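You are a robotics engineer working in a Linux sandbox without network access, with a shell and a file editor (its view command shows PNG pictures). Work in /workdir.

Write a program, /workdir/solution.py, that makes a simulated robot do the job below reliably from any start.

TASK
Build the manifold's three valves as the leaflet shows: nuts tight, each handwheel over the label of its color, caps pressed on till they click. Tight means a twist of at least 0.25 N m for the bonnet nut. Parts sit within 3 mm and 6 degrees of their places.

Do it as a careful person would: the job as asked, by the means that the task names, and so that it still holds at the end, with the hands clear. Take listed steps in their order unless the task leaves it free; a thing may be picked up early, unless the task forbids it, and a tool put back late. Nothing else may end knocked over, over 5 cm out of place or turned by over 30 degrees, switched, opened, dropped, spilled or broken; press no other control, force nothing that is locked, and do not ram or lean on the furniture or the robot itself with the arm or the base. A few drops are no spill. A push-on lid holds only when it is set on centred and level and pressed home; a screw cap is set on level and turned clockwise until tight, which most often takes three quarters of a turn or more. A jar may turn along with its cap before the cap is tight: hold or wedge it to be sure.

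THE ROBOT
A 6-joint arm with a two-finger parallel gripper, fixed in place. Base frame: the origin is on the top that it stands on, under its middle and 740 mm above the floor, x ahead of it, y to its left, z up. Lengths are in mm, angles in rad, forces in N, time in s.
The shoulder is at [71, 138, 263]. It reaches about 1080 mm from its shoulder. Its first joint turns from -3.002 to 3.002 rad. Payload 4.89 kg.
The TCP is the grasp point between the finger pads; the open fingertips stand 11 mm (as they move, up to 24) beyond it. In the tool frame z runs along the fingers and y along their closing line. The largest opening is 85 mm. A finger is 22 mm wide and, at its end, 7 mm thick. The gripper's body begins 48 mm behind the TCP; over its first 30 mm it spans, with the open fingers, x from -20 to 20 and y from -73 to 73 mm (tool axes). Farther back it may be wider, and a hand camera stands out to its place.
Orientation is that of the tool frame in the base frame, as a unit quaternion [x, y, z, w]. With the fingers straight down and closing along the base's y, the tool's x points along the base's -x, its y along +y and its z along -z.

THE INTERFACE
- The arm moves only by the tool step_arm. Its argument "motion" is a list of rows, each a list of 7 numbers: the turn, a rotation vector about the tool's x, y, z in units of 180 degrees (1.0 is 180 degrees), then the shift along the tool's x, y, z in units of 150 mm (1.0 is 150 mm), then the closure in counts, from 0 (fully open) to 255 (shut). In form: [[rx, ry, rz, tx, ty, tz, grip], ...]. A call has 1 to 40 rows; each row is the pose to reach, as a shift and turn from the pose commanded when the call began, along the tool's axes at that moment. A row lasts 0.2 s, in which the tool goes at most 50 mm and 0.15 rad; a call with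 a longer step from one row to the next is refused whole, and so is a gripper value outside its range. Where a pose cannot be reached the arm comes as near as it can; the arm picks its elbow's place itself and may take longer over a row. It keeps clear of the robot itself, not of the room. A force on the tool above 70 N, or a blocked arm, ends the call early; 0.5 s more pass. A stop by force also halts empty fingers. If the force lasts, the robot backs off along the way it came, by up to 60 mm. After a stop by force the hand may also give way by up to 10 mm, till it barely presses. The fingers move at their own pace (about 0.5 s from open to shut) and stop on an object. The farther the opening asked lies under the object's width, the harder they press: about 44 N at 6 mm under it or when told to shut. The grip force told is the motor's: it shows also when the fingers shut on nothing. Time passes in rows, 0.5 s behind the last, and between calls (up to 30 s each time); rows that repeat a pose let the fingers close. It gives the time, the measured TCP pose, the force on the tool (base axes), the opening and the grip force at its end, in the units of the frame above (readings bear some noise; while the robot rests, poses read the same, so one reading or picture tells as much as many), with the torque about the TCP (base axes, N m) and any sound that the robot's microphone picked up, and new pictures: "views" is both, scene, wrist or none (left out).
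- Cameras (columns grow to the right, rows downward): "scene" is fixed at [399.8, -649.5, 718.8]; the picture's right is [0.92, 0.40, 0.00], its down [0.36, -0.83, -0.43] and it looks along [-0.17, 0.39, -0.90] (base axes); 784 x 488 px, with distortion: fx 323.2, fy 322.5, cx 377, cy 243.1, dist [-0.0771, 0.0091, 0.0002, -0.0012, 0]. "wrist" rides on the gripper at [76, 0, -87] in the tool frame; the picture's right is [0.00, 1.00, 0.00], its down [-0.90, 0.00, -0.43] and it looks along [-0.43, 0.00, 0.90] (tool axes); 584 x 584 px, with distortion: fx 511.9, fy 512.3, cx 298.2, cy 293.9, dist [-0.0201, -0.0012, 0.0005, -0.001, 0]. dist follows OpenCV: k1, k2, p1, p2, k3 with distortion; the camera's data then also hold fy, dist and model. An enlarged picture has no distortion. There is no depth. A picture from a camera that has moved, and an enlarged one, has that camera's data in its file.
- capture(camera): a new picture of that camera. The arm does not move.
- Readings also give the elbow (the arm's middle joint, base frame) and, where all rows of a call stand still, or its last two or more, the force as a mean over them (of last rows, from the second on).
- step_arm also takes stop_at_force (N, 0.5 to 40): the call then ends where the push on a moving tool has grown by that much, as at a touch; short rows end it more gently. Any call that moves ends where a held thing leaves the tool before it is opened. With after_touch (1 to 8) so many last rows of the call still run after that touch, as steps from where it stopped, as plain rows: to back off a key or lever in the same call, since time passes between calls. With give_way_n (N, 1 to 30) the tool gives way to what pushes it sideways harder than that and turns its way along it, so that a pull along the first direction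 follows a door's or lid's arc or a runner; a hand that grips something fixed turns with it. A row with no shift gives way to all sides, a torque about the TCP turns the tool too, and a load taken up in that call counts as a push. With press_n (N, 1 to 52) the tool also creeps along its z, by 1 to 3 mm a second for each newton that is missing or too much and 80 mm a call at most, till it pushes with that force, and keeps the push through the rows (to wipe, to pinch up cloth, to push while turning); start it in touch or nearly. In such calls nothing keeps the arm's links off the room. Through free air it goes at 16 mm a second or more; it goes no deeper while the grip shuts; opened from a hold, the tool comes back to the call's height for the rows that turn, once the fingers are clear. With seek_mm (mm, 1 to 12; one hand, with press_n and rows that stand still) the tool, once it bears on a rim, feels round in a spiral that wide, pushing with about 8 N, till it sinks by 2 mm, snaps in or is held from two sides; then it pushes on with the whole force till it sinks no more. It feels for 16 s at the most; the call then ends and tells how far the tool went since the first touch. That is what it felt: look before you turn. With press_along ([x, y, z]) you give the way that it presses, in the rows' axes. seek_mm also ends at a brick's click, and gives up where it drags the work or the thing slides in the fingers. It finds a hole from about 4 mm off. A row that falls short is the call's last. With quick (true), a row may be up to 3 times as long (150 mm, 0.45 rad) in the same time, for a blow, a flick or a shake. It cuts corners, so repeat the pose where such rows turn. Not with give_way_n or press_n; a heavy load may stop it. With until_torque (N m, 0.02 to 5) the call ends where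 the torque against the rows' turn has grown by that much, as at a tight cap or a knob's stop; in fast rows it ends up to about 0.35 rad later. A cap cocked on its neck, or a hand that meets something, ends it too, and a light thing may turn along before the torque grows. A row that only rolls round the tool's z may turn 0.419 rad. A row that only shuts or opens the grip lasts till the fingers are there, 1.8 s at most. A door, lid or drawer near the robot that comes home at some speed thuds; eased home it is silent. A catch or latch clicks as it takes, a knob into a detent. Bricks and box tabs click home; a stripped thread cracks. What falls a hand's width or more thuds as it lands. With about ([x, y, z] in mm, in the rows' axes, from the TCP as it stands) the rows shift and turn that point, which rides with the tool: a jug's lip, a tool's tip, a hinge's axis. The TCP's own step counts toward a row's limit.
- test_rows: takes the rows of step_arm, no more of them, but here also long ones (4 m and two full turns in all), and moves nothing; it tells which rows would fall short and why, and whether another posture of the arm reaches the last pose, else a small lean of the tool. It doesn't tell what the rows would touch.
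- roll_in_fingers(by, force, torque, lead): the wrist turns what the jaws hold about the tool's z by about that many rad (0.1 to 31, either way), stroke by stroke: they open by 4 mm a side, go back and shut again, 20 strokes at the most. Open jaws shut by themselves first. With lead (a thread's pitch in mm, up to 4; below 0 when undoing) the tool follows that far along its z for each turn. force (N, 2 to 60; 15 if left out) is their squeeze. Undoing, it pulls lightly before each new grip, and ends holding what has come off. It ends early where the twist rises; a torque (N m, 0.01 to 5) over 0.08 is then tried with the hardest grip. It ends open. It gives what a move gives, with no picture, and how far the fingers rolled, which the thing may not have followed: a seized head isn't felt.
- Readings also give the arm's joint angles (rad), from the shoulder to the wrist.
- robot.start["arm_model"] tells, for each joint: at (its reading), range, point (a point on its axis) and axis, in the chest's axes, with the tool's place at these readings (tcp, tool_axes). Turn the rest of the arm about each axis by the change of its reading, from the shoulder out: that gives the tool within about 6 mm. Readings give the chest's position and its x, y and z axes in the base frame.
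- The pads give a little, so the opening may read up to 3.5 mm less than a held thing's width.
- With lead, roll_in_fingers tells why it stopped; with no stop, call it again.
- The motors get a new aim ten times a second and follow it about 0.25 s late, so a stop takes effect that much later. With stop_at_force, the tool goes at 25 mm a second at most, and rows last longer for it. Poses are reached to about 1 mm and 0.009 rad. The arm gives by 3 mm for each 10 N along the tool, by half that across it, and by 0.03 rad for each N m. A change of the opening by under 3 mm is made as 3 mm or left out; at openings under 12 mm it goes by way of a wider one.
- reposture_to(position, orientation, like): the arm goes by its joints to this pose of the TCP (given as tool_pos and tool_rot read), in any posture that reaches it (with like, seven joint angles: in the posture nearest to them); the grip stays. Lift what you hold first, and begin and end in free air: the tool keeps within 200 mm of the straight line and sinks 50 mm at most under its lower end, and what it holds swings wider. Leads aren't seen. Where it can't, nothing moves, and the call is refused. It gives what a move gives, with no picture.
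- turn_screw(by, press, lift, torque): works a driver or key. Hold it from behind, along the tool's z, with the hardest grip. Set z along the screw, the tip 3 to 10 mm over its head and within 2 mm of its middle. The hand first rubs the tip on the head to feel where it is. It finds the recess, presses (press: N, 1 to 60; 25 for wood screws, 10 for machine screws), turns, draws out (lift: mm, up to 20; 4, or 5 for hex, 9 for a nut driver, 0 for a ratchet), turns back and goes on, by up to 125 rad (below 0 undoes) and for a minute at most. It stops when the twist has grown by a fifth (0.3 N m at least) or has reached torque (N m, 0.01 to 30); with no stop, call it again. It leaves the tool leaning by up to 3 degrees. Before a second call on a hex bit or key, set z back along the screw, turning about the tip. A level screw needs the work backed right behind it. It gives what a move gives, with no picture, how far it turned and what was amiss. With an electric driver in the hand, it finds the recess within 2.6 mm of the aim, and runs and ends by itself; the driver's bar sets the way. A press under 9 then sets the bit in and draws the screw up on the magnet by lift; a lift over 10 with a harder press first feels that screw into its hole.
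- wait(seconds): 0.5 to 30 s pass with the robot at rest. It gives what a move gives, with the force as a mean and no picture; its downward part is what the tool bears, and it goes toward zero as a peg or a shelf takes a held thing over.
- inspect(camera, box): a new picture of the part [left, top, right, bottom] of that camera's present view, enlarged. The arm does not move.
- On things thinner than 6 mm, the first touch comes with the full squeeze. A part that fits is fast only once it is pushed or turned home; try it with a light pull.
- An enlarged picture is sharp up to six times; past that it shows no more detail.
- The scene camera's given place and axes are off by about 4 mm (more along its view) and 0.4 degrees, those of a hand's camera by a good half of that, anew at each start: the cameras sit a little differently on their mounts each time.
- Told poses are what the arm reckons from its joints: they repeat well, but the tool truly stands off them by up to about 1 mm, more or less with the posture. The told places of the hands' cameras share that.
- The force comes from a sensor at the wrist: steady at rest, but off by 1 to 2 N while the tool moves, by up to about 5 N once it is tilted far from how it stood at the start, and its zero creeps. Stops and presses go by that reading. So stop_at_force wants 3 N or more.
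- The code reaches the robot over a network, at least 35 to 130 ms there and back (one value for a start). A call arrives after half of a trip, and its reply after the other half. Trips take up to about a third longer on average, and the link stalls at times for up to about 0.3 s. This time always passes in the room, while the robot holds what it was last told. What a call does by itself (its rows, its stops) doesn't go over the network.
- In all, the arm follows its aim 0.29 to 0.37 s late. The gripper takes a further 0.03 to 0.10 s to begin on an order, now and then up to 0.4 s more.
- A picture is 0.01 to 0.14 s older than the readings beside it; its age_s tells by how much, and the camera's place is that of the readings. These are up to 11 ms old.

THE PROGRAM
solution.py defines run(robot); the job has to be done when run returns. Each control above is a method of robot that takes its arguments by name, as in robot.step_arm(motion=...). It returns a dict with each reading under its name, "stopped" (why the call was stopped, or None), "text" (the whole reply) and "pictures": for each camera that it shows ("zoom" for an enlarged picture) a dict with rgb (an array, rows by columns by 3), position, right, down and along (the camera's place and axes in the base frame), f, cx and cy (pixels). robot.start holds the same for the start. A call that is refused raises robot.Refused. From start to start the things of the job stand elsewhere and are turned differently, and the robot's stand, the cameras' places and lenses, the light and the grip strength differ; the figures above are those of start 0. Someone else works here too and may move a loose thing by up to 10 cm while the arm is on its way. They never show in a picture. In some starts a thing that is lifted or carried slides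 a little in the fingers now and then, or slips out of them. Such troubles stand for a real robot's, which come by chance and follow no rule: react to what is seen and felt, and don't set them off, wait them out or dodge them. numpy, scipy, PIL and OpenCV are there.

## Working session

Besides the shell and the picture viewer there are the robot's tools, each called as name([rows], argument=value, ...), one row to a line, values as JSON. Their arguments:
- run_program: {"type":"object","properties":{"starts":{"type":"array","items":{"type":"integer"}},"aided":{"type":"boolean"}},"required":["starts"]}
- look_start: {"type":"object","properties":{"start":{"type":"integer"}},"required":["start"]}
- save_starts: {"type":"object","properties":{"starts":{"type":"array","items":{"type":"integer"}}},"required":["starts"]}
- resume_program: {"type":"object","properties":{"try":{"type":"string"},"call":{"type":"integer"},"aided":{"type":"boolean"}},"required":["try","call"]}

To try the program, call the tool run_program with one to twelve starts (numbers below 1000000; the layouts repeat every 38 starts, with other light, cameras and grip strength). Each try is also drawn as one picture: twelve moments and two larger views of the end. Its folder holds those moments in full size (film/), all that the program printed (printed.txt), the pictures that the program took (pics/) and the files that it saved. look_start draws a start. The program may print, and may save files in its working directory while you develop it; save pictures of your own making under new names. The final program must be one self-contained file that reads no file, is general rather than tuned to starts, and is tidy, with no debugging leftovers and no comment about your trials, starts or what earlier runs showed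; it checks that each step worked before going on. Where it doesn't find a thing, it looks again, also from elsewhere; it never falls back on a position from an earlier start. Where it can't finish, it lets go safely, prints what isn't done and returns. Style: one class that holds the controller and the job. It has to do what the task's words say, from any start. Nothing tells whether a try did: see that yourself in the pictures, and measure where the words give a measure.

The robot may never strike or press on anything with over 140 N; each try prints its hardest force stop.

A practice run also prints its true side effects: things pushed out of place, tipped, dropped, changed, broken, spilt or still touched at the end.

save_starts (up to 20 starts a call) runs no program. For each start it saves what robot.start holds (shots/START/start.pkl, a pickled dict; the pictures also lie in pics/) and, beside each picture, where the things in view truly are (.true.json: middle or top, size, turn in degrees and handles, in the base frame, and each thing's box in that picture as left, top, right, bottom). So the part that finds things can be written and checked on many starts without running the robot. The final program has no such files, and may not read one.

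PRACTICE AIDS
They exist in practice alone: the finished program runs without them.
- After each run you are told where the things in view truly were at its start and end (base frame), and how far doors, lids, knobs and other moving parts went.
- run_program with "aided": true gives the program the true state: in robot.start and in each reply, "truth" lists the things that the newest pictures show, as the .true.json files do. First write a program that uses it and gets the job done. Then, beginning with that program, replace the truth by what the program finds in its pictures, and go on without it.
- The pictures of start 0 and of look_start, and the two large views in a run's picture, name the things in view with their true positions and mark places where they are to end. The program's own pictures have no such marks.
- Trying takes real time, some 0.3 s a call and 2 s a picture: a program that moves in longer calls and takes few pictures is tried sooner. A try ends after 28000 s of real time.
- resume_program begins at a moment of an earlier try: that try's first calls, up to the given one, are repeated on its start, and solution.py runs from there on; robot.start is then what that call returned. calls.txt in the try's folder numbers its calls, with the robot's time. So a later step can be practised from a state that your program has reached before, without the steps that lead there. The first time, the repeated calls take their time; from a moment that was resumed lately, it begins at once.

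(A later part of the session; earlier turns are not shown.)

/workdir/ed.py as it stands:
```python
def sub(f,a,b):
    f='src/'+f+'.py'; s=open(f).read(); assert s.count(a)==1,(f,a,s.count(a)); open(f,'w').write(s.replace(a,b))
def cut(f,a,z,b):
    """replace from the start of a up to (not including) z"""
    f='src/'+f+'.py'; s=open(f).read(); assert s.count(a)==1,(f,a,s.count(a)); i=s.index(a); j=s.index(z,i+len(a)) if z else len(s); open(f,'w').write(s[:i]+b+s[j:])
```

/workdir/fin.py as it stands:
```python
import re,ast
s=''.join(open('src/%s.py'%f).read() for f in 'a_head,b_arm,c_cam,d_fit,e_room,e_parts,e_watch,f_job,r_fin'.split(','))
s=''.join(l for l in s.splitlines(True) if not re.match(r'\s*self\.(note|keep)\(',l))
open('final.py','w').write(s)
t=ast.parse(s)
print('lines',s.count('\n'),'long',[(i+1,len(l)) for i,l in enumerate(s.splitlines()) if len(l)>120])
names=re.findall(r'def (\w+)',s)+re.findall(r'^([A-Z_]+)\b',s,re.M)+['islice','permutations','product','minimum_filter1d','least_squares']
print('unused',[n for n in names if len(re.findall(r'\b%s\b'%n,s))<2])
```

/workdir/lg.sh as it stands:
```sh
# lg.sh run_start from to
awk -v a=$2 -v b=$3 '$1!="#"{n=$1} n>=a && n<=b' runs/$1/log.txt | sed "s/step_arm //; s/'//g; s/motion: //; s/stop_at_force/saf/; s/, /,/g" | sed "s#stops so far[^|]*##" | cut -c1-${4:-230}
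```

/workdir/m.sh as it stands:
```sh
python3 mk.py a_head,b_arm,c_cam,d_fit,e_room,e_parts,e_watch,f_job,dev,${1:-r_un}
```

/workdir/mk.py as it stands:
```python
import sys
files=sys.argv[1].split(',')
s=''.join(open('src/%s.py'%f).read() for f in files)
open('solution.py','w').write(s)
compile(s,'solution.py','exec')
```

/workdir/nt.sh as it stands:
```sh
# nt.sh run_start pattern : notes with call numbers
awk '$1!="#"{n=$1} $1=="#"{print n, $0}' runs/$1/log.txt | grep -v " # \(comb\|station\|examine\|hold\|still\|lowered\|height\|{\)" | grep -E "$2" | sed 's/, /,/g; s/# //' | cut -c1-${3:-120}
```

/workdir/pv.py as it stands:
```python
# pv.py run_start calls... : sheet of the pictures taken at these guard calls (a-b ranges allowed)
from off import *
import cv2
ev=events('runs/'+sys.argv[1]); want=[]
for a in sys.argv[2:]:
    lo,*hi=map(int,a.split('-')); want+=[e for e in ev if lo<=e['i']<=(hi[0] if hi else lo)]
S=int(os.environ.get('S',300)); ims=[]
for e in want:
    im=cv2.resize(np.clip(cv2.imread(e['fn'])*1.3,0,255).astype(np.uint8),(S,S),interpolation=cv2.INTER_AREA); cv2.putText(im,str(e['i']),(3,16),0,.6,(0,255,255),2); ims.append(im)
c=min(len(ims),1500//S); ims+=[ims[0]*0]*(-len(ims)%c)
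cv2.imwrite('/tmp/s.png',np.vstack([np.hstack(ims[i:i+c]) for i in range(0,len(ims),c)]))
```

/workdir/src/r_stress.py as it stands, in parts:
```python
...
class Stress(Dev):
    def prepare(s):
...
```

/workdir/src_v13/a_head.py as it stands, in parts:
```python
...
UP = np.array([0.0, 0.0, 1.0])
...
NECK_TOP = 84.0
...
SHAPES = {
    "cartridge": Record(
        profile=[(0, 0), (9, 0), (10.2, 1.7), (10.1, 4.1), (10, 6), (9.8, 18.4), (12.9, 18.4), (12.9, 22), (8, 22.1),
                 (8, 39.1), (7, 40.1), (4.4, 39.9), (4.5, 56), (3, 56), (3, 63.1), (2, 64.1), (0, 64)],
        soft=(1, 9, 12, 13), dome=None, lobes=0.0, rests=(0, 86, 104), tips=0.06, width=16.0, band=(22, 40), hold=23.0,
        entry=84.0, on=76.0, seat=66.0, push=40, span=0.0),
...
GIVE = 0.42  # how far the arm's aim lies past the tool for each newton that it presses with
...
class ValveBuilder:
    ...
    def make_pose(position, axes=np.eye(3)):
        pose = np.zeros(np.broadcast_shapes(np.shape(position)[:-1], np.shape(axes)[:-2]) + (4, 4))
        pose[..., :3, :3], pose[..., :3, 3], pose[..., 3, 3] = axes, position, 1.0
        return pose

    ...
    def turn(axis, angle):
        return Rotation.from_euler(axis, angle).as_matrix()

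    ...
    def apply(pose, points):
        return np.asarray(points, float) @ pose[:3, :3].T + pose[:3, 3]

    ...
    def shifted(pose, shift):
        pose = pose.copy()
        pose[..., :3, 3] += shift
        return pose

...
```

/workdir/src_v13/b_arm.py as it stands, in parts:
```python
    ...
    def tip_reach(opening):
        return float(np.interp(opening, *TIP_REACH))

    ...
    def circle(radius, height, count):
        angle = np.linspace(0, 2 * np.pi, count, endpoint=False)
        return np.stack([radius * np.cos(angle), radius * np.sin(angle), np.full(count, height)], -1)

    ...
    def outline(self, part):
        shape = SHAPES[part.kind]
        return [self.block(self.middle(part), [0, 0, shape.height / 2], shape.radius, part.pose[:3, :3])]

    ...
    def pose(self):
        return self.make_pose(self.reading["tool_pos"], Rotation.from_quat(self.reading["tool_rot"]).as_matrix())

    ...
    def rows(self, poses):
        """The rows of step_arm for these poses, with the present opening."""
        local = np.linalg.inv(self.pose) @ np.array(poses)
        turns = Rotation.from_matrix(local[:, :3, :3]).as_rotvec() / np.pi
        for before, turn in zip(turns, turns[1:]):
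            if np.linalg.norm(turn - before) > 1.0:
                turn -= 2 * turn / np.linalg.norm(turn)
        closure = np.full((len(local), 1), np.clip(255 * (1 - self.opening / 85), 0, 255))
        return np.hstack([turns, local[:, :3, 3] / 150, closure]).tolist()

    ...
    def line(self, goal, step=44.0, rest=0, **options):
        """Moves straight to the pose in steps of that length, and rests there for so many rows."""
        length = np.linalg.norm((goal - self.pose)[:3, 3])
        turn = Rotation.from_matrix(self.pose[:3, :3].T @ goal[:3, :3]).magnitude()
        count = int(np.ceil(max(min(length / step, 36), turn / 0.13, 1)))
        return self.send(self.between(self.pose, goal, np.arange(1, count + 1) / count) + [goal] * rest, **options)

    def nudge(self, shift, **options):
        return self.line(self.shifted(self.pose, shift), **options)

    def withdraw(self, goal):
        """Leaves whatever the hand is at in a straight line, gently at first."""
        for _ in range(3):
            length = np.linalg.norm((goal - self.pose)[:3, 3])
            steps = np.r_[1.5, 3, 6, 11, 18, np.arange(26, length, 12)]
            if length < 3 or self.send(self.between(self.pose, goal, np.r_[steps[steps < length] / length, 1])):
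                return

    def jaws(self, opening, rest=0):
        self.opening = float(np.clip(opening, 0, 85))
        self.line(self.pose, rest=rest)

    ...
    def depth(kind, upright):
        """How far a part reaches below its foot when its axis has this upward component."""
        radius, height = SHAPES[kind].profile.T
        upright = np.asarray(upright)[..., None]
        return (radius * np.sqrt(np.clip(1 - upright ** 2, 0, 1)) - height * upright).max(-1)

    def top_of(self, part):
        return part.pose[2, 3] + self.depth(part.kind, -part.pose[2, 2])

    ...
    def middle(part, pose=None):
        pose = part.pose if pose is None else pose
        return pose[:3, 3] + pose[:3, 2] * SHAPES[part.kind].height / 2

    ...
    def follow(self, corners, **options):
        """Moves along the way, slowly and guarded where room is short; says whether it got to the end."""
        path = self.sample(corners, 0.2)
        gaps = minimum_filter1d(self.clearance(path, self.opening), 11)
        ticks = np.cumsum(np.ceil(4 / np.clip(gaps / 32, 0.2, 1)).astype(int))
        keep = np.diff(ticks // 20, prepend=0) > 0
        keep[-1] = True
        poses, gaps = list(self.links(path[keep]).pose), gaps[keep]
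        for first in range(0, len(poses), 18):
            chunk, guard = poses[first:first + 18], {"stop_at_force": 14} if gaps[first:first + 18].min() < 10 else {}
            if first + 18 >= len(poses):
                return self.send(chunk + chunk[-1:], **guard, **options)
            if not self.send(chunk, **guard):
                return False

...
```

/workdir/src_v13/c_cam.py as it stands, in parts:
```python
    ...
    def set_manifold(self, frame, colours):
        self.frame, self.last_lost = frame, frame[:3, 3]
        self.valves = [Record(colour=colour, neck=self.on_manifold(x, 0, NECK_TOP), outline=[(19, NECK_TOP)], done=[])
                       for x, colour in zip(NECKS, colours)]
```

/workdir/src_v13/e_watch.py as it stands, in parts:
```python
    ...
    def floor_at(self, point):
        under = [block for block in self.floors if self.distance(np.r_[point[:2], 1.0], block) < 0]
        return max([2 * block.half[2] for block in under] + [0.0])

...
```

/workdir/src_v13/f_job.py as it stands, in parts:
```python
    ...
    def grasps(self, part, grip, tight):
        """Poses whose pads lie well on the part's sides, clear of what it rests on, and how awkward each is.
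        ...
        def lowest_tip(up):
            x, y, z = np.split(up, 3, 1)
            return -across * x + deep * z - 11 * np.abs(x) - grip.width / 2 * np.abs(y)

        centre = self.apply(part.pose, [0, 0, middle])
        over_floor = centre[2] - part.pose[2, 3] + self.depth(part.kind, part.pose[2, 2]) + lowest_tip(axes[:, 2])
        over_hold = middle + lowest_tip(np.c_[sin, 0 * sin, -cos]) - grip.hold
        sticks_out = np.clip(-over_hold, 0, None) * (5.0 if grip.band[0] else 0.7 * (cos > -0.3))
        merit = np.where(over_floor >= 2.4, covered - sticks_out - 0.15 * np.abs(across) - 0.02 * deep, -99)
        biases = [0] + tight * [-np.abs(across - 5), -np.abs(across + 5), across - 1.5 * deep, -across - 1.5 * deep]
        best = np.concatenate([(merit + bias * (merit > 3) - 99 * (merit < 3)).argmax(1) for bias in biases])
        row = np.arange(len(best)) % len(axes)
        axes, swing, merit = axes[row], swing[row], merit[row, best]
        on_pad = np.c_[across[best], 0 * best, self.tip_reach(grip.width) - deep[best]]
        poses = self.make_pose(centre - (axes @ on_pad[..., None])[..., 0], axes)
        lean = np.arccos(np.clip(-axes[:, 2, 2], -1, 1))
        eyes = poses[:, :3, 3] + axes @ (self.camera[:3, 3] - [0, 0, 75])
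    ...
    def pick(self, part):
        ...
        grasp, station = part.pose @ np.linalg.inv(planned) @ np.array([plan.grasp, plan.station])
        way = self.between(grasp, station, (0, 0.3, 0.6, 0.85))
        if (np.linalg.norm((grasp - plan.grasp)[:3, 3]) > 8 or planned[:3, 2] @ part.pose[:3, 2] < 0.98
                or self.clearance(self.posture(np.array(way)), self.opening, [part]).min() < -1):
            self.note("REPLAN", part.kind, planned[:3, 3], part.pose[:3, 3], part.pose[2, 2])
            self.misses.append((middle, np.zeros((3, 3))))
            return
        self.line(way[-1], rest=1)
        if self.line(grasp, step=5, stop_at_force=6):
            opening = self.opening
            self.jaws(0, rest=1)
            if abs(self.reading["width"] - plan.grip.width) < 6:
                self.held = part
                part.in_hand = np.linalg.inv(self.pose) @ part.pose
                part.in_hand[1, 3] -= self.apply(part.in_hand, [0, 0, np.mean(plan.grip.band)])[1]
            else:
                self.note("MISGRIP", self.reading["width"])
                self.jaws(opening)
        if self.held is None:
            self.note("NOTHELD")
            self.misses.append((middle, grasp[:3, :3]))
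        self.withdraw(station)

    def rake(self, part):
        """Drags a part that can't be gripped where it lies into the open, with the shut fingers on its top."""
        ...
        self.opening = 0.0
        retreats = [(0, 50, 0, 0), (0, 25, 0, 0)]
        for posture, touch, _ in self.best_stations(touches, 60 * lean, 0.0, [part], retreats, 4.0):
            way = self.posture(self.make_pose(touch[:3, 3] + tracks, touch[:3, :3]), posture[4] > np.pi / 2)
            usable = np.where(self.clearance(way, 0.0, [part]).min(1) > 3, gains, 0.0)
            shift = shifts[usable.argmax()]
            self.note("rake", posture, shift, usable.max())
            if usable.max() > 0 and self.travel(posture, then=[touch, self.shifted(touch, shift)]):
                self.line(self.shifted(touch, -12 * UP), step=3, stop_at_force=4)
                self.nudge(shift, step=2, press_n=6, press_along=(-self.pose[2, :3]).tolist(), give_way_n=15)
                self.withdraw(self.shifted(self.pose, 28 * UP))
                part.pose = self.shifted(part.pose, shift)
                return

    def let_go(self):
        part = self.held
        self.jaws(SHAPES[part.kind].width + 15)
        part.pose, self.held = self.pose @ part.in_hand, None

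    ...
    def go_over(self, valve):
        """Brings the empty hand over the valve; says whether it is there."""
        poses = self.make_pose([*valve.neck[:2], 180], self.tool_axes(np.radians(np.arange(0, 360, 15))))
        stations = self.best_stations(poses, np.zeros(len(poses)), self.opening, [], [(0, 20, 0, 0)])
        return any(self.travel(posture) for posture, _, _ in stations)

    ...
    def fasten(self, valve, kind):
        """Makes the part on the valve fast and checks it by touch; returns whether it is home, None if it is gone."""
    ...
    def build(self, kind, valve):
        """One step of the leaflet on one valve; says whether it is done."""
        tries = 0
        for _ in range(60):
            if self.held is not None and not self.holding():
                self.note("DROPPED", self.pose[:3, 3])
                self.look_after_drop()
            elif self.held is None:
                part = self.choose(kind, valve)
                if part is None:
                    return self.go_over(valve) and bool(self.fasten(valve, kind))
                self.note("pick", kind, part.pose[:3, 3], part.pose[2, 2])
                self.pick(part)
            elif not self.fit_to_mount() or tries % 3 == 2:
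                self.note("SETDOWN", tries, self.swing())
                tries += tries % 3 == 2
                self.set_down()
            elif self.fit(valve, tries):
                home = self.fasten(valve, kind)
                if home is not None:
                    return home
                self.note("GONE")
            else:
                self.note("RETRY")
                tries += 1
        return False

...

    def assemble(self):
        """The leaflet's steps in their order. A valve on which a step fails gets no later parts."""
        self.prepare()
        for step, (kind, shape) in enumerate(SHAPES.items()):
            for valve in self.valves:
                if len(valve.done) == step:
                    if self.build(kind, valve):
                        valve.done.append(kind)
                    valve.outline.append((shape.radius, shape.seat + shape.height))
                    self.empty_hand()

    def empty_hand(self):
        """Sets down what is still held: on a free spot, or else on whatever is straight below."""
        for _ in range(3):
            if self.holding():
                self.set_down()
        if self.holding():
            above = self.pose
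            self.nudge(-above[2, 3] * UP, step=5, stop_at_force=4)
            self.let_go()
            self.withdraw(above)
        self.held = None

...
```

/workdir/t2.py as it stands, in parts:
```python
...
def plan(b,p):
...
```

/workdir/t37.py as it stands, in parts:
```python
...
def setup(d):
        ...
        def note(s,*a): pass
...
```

```bash
cd /workdir && for r in 038_start17 039_start55 041_start29 044_start64; do echo == $r; awk '/^# rake/{c=7} c>0&&!/test_rows/{print; c--}' runs/$r/log.txt | sed "s/step_arm //; s/'//g; s/motion: //; s/stop_at_force/saf/; s/, /,/g" | cut -c1-130 | head -15; done; echo; grep -h -B1 "press_n': 6" runs/048*/log.txt runs/050*/log.txt | grep -v "^--" | sed "s/step_arm //; s/'//g; s/motion: //; s/stop_at_force/saf/; s/press_along: \[[^]]*\]//; s/, /,/g" | cut -c1-100 | awk 'NR%2{a=$4;next}{print a,"->",$4,$5}'
```

```text
== 038_start17
# rake [-2.09,330.9,-84.35,0.67,-0.46,1.79] [-77.94,45.0,0.0] 23.7
# rake [-2.07,321.39,-96.36,0.82,-0.51,-1.67] [-90.0,0.0,0.0] 27.86
304 {18} 862.0 [-133.5,-473.1,74.5] [-3.6,1.4,-1.6] [-0.22,-0.17,0.31] 0.0 28.3 
305 {6} 863.9 [-183.9,-486.7,95.7] [-4.9,0.4,-1.1] [-0.1,-0.27,0.31] 0.0 28.0 
306 {20,saf: 4} 868.6 [-184.1,-486.6,42.2] [-5.5,0.5,0.0] [-0.12,-0.39,0.38] 0.0 27.9 stopped in row 20: the force on the tool cha
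307 {1} 869.5 [-184.1,-486.5,42.2] [-6.0,0.9,7.6] [-0.13,-0.34,0.39] 0.0 27.9 
308 {23,saf: 15} 874.8 [-274.5,-486.4,41.0] [-2.7,0.8,3.6] [-0.18,-0.23,0.36] 0.0 28.2 
309 {7} 876.9 [-274.5,-486.3,66.6] [-5.1,0.4,-1.5] [-0.12,-0.27,0.3] 0.0 28.3 
== 039_start55
# rake [-1.8,565.21,71.15,0.0,0.3,0.23] [22.5,38.97,0.0] 14.86
156 {19} 272.9 [110.4,-695.2,102.8] [0.2,-0.6,0.0] [0.06,0.0,0.04] 0.0 27.6 
157 {20,saf: 4} 277.8 [111.2,-694.7,48.3] [-0.8,0.1,-0.5] [-0.02,-0.17,0.02] 0.0 27.4 stopped in row 20: the force on the tool cha
158 {1} 279.0 [110.7,-695.4,48.2] [-0.9,-0.4,4.1] [-0.03,-0.17,0.03] 0.0 24.2 
159 {12,saf: 15} 282.2 [134.0,-655.2,45.2] [-0.4,-0.1,0.0] [0.0,-0.1,0.03] 0.0 27.3 
160 {7} 284.4 [133.9,-655.4,73.8] [0.0,-0.7,-0.8] [0.08,-0.08,0.01] 0.0 27.0 
162 {9,views: wrist} 287.3 [103.3,-667.0,309.3] [-0.3,0.1,-0.8] [-0.02,-0.11,-0.02] 0.0 27.4 
== 041_start29
# rake [-0.92,555.76,53.04,0.17,0.29,1.17] [90.0,0.0,0.0] 29.63
137 {11} 216.0 [643.0,-427.6,105.5] [-0.2,0.2,-0.3] [-0.02,-0.05,-0.01] 0.0 33.6 
138 {20,saf: 4} 220.8 [642.7,-428.7,46.1] [0.2,-0.1,-0.7] [0.03,-0.01,0.0] 0.0 34.0 
139 {1} 221.9 [642.6,-428.7,45.5] [0.8,0.7,5.7] [0.07,-0.03,-0.03] 0.0 33.9 
140 {23,saf: 15} 227.3 [732.2,-429.1,42.2] [-0.4,0.0,-0.7] [0.02,-0.1,-0.01] 0.0 34.1 
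141 {7} 229.5 [731.9,-429.2,70.1] [0.2,0.1,-1.4] [0.02,-0.04,-0.03] 0.0 34.3 
143 {8,views: wrist} 232.3 [702.6,-439.7,309.3] [0.5,0.2,-1.6] [0.03,-0.03,-0.04] 0.0 33.5 
# rake [-0.89,571.09,60.26,0.14,0.23,1.33] [90.0,0.0,0.0] 35.5
154 {11} 254.7 [649.1,-428.7,104.4] [0.0,0.1,-0.4] [0.0,-0.03,0.0] 0.0 33.3 
155 {20,saf: 4} 259.5 [649.4,-429.0,46.1] [0.1,0.3,-0.8] [-0.02,-0.03,-0.01] 0.0 33.9 
156 {1} 260.5 [649.7,-429.0,44.9] [0.7,0.2,4.0] [0.05,0.07,0.0] 0.0 34.3 
157 {23,saf: 15} 265.9 [738.9,-429.1,42.2] [0.1,-0.1,-0.9] [0.03,-0.02,0.0] 0.0 33.5 
158 {7} 268.1 [738.9,-429.2,70.8] [-0.1,-0.1,-1.3] [0.04,-0.06,-0.01] 0.0 33.8 
160 {7,views: wrist} 270.7 [707.5,-437.3,309.0] [0.4,0.5,-1.1] [-0.04,-0.01,-0.05] 0.0 33.9 
== 044_start64
# rake [-0.22,461.81,70.98,0.0,0.0,-0.12] [45.0,0.0,0.0] 32.37
455 {5} 1038.4 [638.7,6.6,92.6] [-0.3,-0.5,-0.4] [0.06,-0.02,-0.01] 0.0 28.5 
456 {21,saf: 4} 1042.8 [638.4,6.0,41.8] [0.4,-0.2,2.0] [0.02,0.1,-0.01] 0.0 25.1 stopped in row 19: the force on the tool changed 
457 {1} 1043.7 [638.6,6.0,41.7] [-1.3,-0.1,8.5] [0.05,0.14,-0.01] 0.0 25.0 
458 {12,saf: 15} 1044.7 [640.4,5.5,41.4] [0.8,-0.1,1.1] [0.02,0.04,0.0] 0.0 25.3 stopped in row 3: the force on the tool changed b
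459 {7} 1046.8 [640.3,5.4,69.7] [0.5,-0.6,0.7] [0.07,0.1,-0.02] 0.0 28.2 
461 {13,views: wrist} 1050.4 [682.4,-25.1,312.2] [0.0,0.2,0.4] [-0.08,-0.02,-0.04] 0.0 28.3 
# rake [-0.22,460.02,71.31,-0.0,-0.0,0.55] [-45.0,0.0,0.0] 32.31
464 {9} 1055.7 [635.2,7.1,91.3] [0.2,-0.3,0.5] [0.05,0.05,-0.01] 0.0 28.4 
465 {21,saf: 4} 1060.1 [635.8,6.9,41.6] [0.5,0.1,1.2] [-0.02,0.09,0.01] 0.0 28.9 stopped in row 19: the force on the tool changed 
466 {1} 1061.0 [635.9,6.8,41.5] [-1.6,0.3,8.5] [0.0,0.11,0.0] 0.0 25.0 
467 {12,saf: 15} 1062.1 [633.0,6.7,41.6] [-0.4,-0.7,0.4] [0.1,0.01,0.0] 0.0 27.8 stops so far: 1,the hardest at 70 N|stopped in ro
468 {7} 1064.2 [633.1,7.0,70.0] [0.3,-0.5,0.1] [0.08,0.08,-0.02] 0.0 28.0 stops so far: 1,the hardest at 70 N
470 {8,views: wrist} 1066.8 [606.1,-19.5,312.3] [-0.1,1.6,1.3] [-0.33,-0.07,0.01] 0.0 27.7 stops so far: 1,the hardest at 70 N

429.0 -> 15} 434.4
520.5 -> 15} 525.7
438.9 -> 15} 444.2
536.3 -> 15} 541.6
566.4 -> 15} 571.6
672.5 -> 15} 677.9
829.5 -> 15} 835.0
1166.4 -> 15} 1174.3
413.9 -> 15} 421.7
503.8 -> 15} 509.1
591.9 -> 15} 597.2
676.5 -> 15} 681.8
702.3 -> 15} 707.6
785.1 -> 15} 790.6
913.8 -> 15} 919.3
1009.7 -> 15} 1014.9
1044.9 -> 15} 1050.2
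451.6 -> 15} 459.4
488.5 -> 15} 493.8
1236.1 -> 15} 1244.0
426.2 -> 15} 431.5
```

```bash
cd /workdir && sh lg.sh 050_start26 226 243 170; sh lg.sh 050_start26 408 412 150;  sh nt.sh 050_start26 "." 130 | awk '$1>412 && $1<420'; S=370 python3 pv.py 050_start26 103 228-229 237-241 411
```

```text
226 {6} 394.5 [374.6,-199.8,177.9] [0.3,-0.2,-0.6] [0.02,0.03,0.02] 0.0 28.9 
# pick cartridge [619.56,-34.82,18.18] -0.24
# station True 16.0 [-0.45,601.83,76.31,-0.62,0.22,-0.44] 37.54 [31.28,-33.32,59.47]
227 test_rows {15}  every row is in reach
228 {15,views: wrist} 402.2 [631.7,-69.3,89.1] [0.2,0.0,-0.4] [0.03,0.09,0.13] 24.8 0.1 
229 inspect {camera: wrist,box: [162,134,431,403]}  2.16 times; it has an f,cx and cy of its own
# examine cartridge [619.32,-35.16,18.18] -0.24 [0.53,0.93,0.0,0.77,0.67] [619.05,-31.49,9.03] -0.17
230 {2} 407.7 [626.9,-65.4,80.3] [0.3,-0.4,0.5] [0.01,0.04,0.11] 24.8 0.0 
231 {13,saf: 6} 411.2 [602.2,-37.0,31.3] [0.8,-0.8,0.7] [0.05,0.07,0.11] 25.6 1.5 stopped in row 13: the force on the tool changed by as much as was asked; the commanded 
# NOTHELD
232 {10} 414.2 [631.2,-70.5,89.3] [0.1,-0.3,-0.7] [0.05,0.07,0.09] 25.6 1.8 
# pick cartridge [619.32,-35.16,18.18] -0.24
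# station True 16.0 [-0.46,583.42,79.84,-0.58,0.23,2.7] 35.35 [27.85,-33.28,61.17]
233 test_rows {26}  every row is in reach
234 {18} 422.8 [628.0,-70.4,89.8] [0.6,-0.4,0.0] [0.01,0.07,0.12] 25.6 1.6 
235 {8,views: wrist} 425.1 [627.6,-70.2,91.0] [0.4,-0.2,-1.1] [0.06,0.11,0.12] 25.6 1.6 
236 inspect {camera: wrist,box: [225,371,373,520]}  3.90 times; it has an f,cx and cy of its own
# examine cover [443.82,-11.14,23.9] 0.0 [0.17,0.7,0.08,0.26,0.22] [429.94,-11.25,18.86] -0.05
# examine cap [422.0,-9.92,0.0] 1.0 [0.11,0.37,0.11,0.04,0.14] [432.7,-11.54,3.0] 0.91
# identify cover [443.82,-11.14,23.9] 0.0 [0.17,0.7,0.08,0.26]
237 inspect {camera: wrist,box: [198,270,397,469]}  2.93 times; it has an f,cx and cy of its own
# examine nut [532.06,-24.78,15.64] 0.56 [0.38,0.98,0.22,0.57,0.62] [536.28,-27.5,19.78] 0.48
# examine cartridge [531.0,-48.6,7.51] 0.56 [0.21,0.62,0.05,0.29,0.27] [505.53,-41.33,-2.69] 0.48
# identify nut [532.06,-24.78,15.64] 0.56 [0.36,0.97,0.05,0.62]
238 inspect {camera: wrist,box: [236,486,334,584]}  5.88 times; it has an f,cx and cy of its own
# examine cover [110.04,81.02,23.9] 0.0 [0.24,0.15,0.0,0.02,0.05] [73.86,91.99,16.72] 0.0
# examine cap [47.83,100.19,9.05] 0.0 [0.25,0.32,0.14,0.09,0.11] [-40.92,127.03,-5.97] 0.03
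# identify cap [47.83,100.19,9.05] 0.0 [0.25,0.32,0.14,0.09]
239 inspect {camera: wrist,box: [163,138,431,406]}  2.17 times; it has an f,cx and cy of its own
# examine cartridge [588.12,-44.9,18.18] -0.24 [0.07,0.42,0.0,0.03,0.08] [573.49,-35.9,3.97] -0.11
# MOVED cartridge [619.32,-35.16,18.18]
240 test_rows {16}  every row is in reach
241 {17,views: wrist} 443.1 [597.3,-54.8,308.5] [0.2,0.4,-0.2] [-0.09,0.02,0.08] 25.6 1.6 
242 inspect {camera: wrist,box: [237,389,357,509]}  4.84 times; it has an f,cx and cy of its own
# examine cover [612.68,-136.8,23.9] 0.0 [0.2,0.84,0.34,0.28,0.46] [611.56,-132.02,27.88] -0.19
# examine cap [596.28,-146.32,9.05] 0.0 [0.09,0.95,0.72,0.09,0.16] [591.38,-137.24,36.16] 0.05
# identify cover [612.68,-136.8,23.9] 0.0 [0.2,0.84,0.34,0.28]
243 test_rows {3}  every row is in reach
408 {7} 1054.0 [279.4,-200.2,177.9] [0.7,0.0,-1.1] [0.0,0.09,0.05] 25.6 33.4 
# pick nut [465.83,-234.27,30.4] 0.44
# NOWAY nut [465.83,-234.27,30.4]
409 test_rows {4}  every row is in reach
410 {5,views: wrist} 1057.5 [357.5,-235.3,292.6] [0.5,0.0,-0.7] [-0.02,0.05,0.04] 48.2 0.0 
411 inspect {camera: wrist,box: [104,273,222,390]}  4.93 times; it has an f,cx and cy of its own
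# examine nut [494.15,-350.04,19.2] 0.0 [0.25,0.45,0.03,0.21,0.3] [487.37,-346.01,37.96] -0.19
# examine cartridge [472.07,-367.99,18.18] -0.24 [0.48,0.95,0.0,0.71,0.7] [472.18,-368.19,17.98] -0.27
# identify cartridge [472.07,-367.99,18.18] -0.24 [0.48,0.95,0.0,0.71]
# pick nut [439.19,-281.79,0.0] 1.0
# station True 39.0 [-0.95,465.6,96.37,-0.31,0.03,0.09] 18.0 [11.59,-20.07,71.33]
412 test_rows {10}  every row is in reach
414 identify cover [401.61,-348.83,0.2] 1.0 [0.59,0.89,0.2,0.64]
```

View /tmp/s.png

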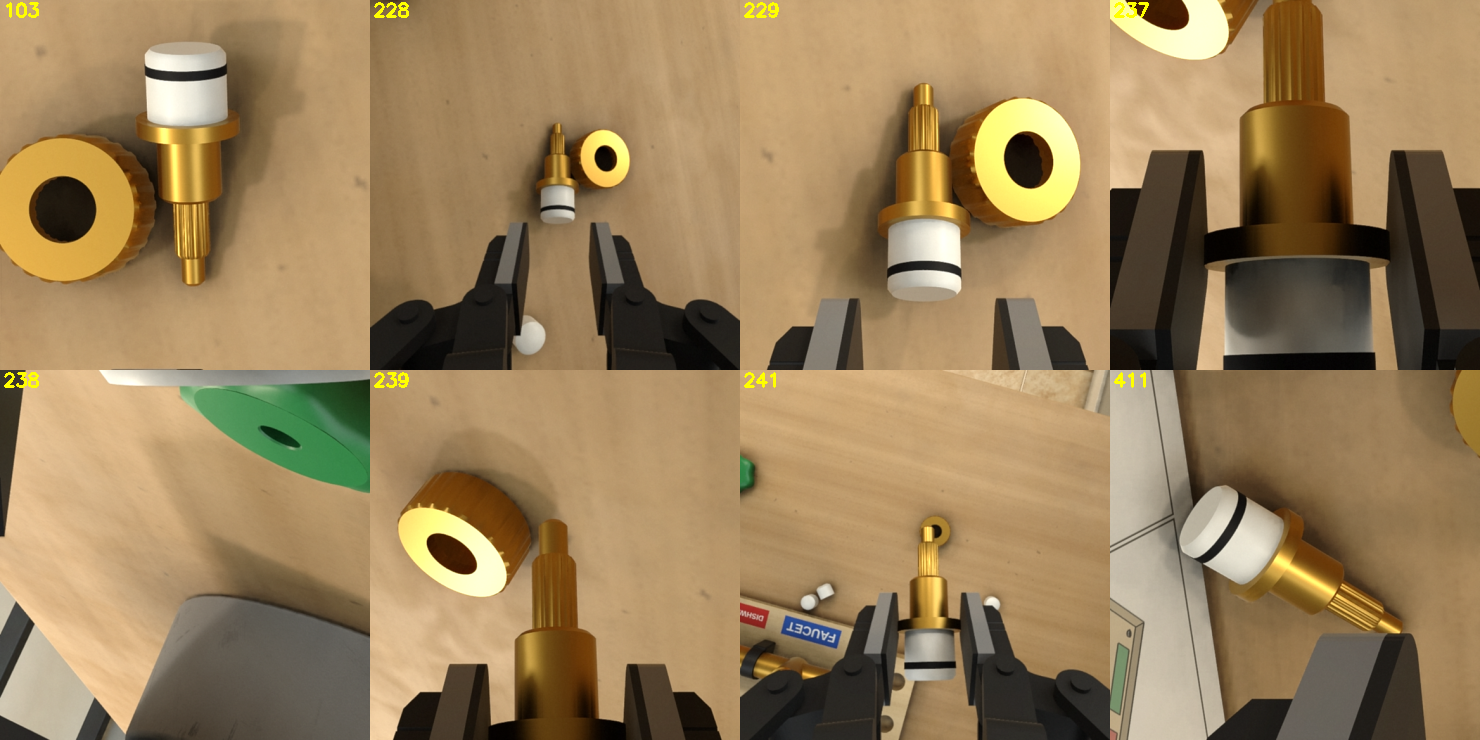

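```bash
cd /workdir && python3 - <<'E'
import cv2,numpy as np
ims=[cv2.imread('runs/050_start%d/film.png'%s)[600:] for s in (2,20)]
cv2.imwrite('/tmp/s.png',np.clip(np.vstack(ims)*1.25,0,255).astype(np.uint8))
E
tail -7 runs/050_start20/log.txt | cut -c1-250
```

```text
575 step_arm {'motion': 7, 'stop_at_force': 5} 1334.1 [194.6, -548.3, 162.8] [0.4, 0.5, 0.8] [-0.08, 0.09, 0.01] 0.0 20.9 stopped in row 7: the force on the tool changed by as much as was asked; the commanded pose now lies on the row's line, as far a
576 step_arm {'motion': 9, 'press_n': 25, 'press_along': [-0.001949229964107352, 0.00402654074721149, 0.9999899936860158], 'give_way_n': 1} 1336.7 [194.1, -547.9, 161.2] [0.7, 1.6, 25.4] [0.05, 0.07, 0.01] 0.0 20.6 heard: snap
577 step_arm {'motion': 7} 1338.8 [193.9, -546.3, 161.9] [0.6, -1.6, 2.6] [-0.07, 0.07, 0.02] 0.0 25.2 
# height cap -0.1
578 step_arm {'motion': 6} 1340.7 [194.2, -547.9, 185.0] [-0.3, -0.2, -0.8] [0.02, -0.07, -0.02] 0.0 25.0 
579 test_rows {'motion': 9}  every row is in reach
580 step_arm {'motion': 11, 'views': 'wrist'} 1344.0 [223.9, -555.4, 342.5] [1.3, -0.6, -0.3] [0.05, 0.14, -0.03] 0.0 24.6 
```

View /tmp/s.png

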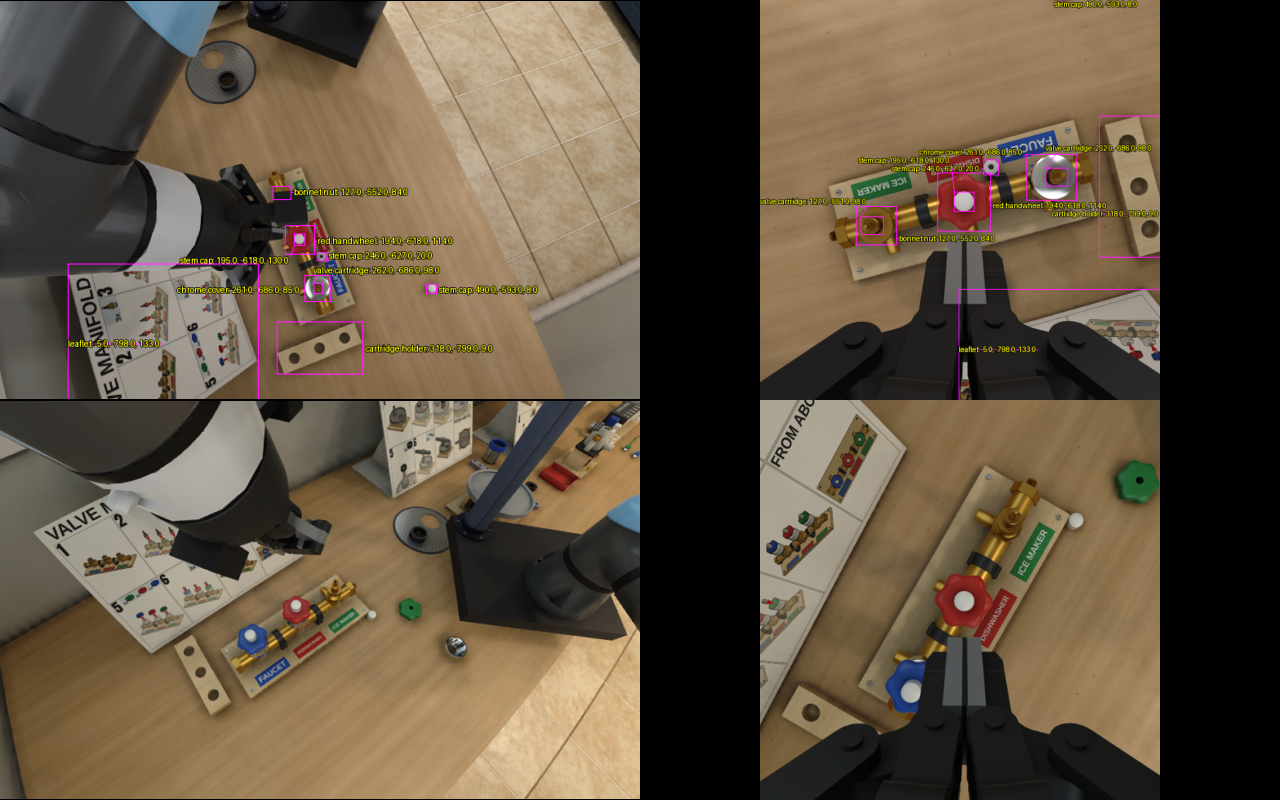

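```bash
cd /workdir && cat > /tmp/e.py <<'E'
from ed import *
sub('f_job','''        merit = np.where(over_floor >= 2.4''','''        if grip.band[0]:  # a finger that leans across the collar under the band would close on that instead
            drop = grip.hold - middle
            crossing = [np.minimum(11 - np.abs(across + drop * sin + out * cos), deep + drop * cos - out * sin)
                        for out in np.linspace(-10.5, 10.5, 7)]
            sticks_out += 15 * np.clip(np.max(crossing, 0), 0, None)
        merit = np.where(over_floor >= 2.4''')
cut('f_job','''        if self.line(grasp, step=5, stop_at_force=6):''','''        self.withdraw(station)

    def rake''','''        opening = self.opening
        if self.line(grasp, step=5, stop_at_force=6):
            self.jaws(0, rest=1)
            if abs(self.reading["width"] - plan.grip.width) < 6:
                self.held = part
                part.in_hand = np.linalg.inv(self.pose) @ part.pose
                part.in_hand[1, 3] -= self.apply(part.in_hand, [0, 0, np.mean(plan.grip.band)])[1]
        if self.held is None:
            self.note("NOTHELD", self.reading["width"])
            self.misses.append((middle, grasp[:3, :3]))
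            self.jaws(max(opening, self.reading["width"] + 4))
''')
cut('f_job','''                self.line(self.shifted(touch, -12 * UP), step=3, stop_at_force=4)''','''    def let_go''','''                self.drag(shift, touch[2, 3] - 0.55 * (self.top_of(part) - self.floor_at(self.middle(part))))
                part.pose = self.shifted(part.pose, shift)
                return

    def drag(self, shift, lowest):
        """Draws what lies under the fingertips along in short legs, as long as it is felt above that height."""
        legs = round(np.linalg.norm(shift) / 11)
        for _ in range(legs):
            if self.line(self.shifted(self.pose, (lowest - self.pose[2, 3]) * UP), step=2, rest=1, stop_at_force=4):
                break
            self.nudge((self.reading["force"][2] - 7) * GIVE * UP, step=1.5)
            self.nudge(shift / legs, step=2, give_way_n=15)
        self.withdraw(self.shifted(self.pose, 28 * UP))

''')
sub('f_job','''        """One step of the leaflet on one valve; says whether it is done."""''','''        """One step of the leaflet on one valve; returns whether the part is home, None if none got onto the valve."""''')
sub('f_job','''                    return self.go_over(valve) and bool(self.fasten(valve, kind))''','''                    return self.fasten(valve, kind) if self.go_over(valve) else None''')
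sub('f_job','''                tries += 1
        return False''','''                tries += 1
        return None''')
cut('f_job','''    def assemble(self):''','''    def empty_hand''','''    def assemble(self):
        """The leaflet's steps in their order. A valve on which a step fails gets no later parts.

        A valve that only lacked a part has a second turn, when the bench is emptier.
        """
        self.prepare()
        for _ in range(2):
            self.misses = []
            for (step, (kind, shape)), valve in product(enumerate(SHAPES.items()), self.valves):
                if len(valve.done) == step and not valve.stuck:
                    home = self.build(kind, valve)
                    valve.done += [kind] if home else []
                    valve.stuck = home is False
                    valve.outline.append((shape.radius, shape.seat + shape.height))
                    self.empty_hand()

''')
sub('c_cam','''outline=[(19, NECK_TOP)], done=[])
                       for x''','''outline=[(19, NECK_TOP)],
                              done=[], stuck=False) for x''')
E
PYTHONPATH=. python3 /tmp/e.py && sed -n '/def set_manifold/,$p' src/c_cam.py && cat > t42.py <<'E'
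from t37 import *
b=setup('runs/050_start16'); b.reading=b.robot.start
for tilt in (0,86,104):
    ax=b.turn('y',np.radians(tilt)); p=Record(kind='cartridge',colour=None,pose=b.make_pose([500,0,b.depth('cartridge',ax[2,2])],ax))
    for tight in (False,True):
        poses,awk=b.grasps(p,SHAPES['cartridge'],tight)
        # true crossing: points of the flange at the fingers' faces
        pts=b.apply(p.pose,np.vstack([b.circle(12.9,h,72) for h in (18.4,22)]))
        loc=(pts[None]-poses[:,None,:3,3])@poses[:,:3,:3]
        pen=np.minimum(np.minimum(11-np.abs(loc[...,0]),b.tip_reach(16)-loc[...,2]),np.where(np.abs(loc[...,1])>8,99,-99)).max(1)
        sw=np.degrees(np.arccos(-poses[:,:3,2]@p.pose[:3,2]))
        print(tilt,tight,len(poses),'crossing',(pen>0).sum(),round(pen.max(),1),'swing range',np.round([sw.min(),sw.max()]),'best',round(awk.min()),round(sw[awk.argmin()]))
E
python3 t42.py
```

```text
    def set_manifold(self, frame, colours):
        self.frame, self.last_lost = frame, frame[:3, 3]
        self.valves = [Record(colour=colour, neck=self.on_manifold(x, 0, NECK_TOP), outline=[(19, NECK_TOP)],
                              done=[], stuck=False) for x, colour in zip(NECKS, colours)]
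0 False 1656 crossing 0 -0.9 swing range [nan nan] best 0 0
0 True 16200 crossing 0 -0.7 swing range [nan nan] best 0 0
86 False 374 crossing 0 -0.7 swing range [ 24. 120.] best 83 54
86 True 3830 crossing 0 -0.7 swing range [ 21. 123.] best 81 54
104 False 182 crossing 0 -0.0 swing range [ 42. 120.] best 123 42
104 True 1880 crossing 10 0.1 swing range [ 39. 123.] best 107 39/workdir/t42.py:11: RuntimeWarning: invalid value encountered in arccos
  sw=np.degrees(np.arccos(-poses[:,:3,2]@p.pose[:3,2]))
```

```bash
cd /workdir && sh m.sh r_stress && python3 -c "import solution" && cp -r src src_v14 && python3 fin.py
```

```text
lines 1815 long []
unused ['__init__']
```

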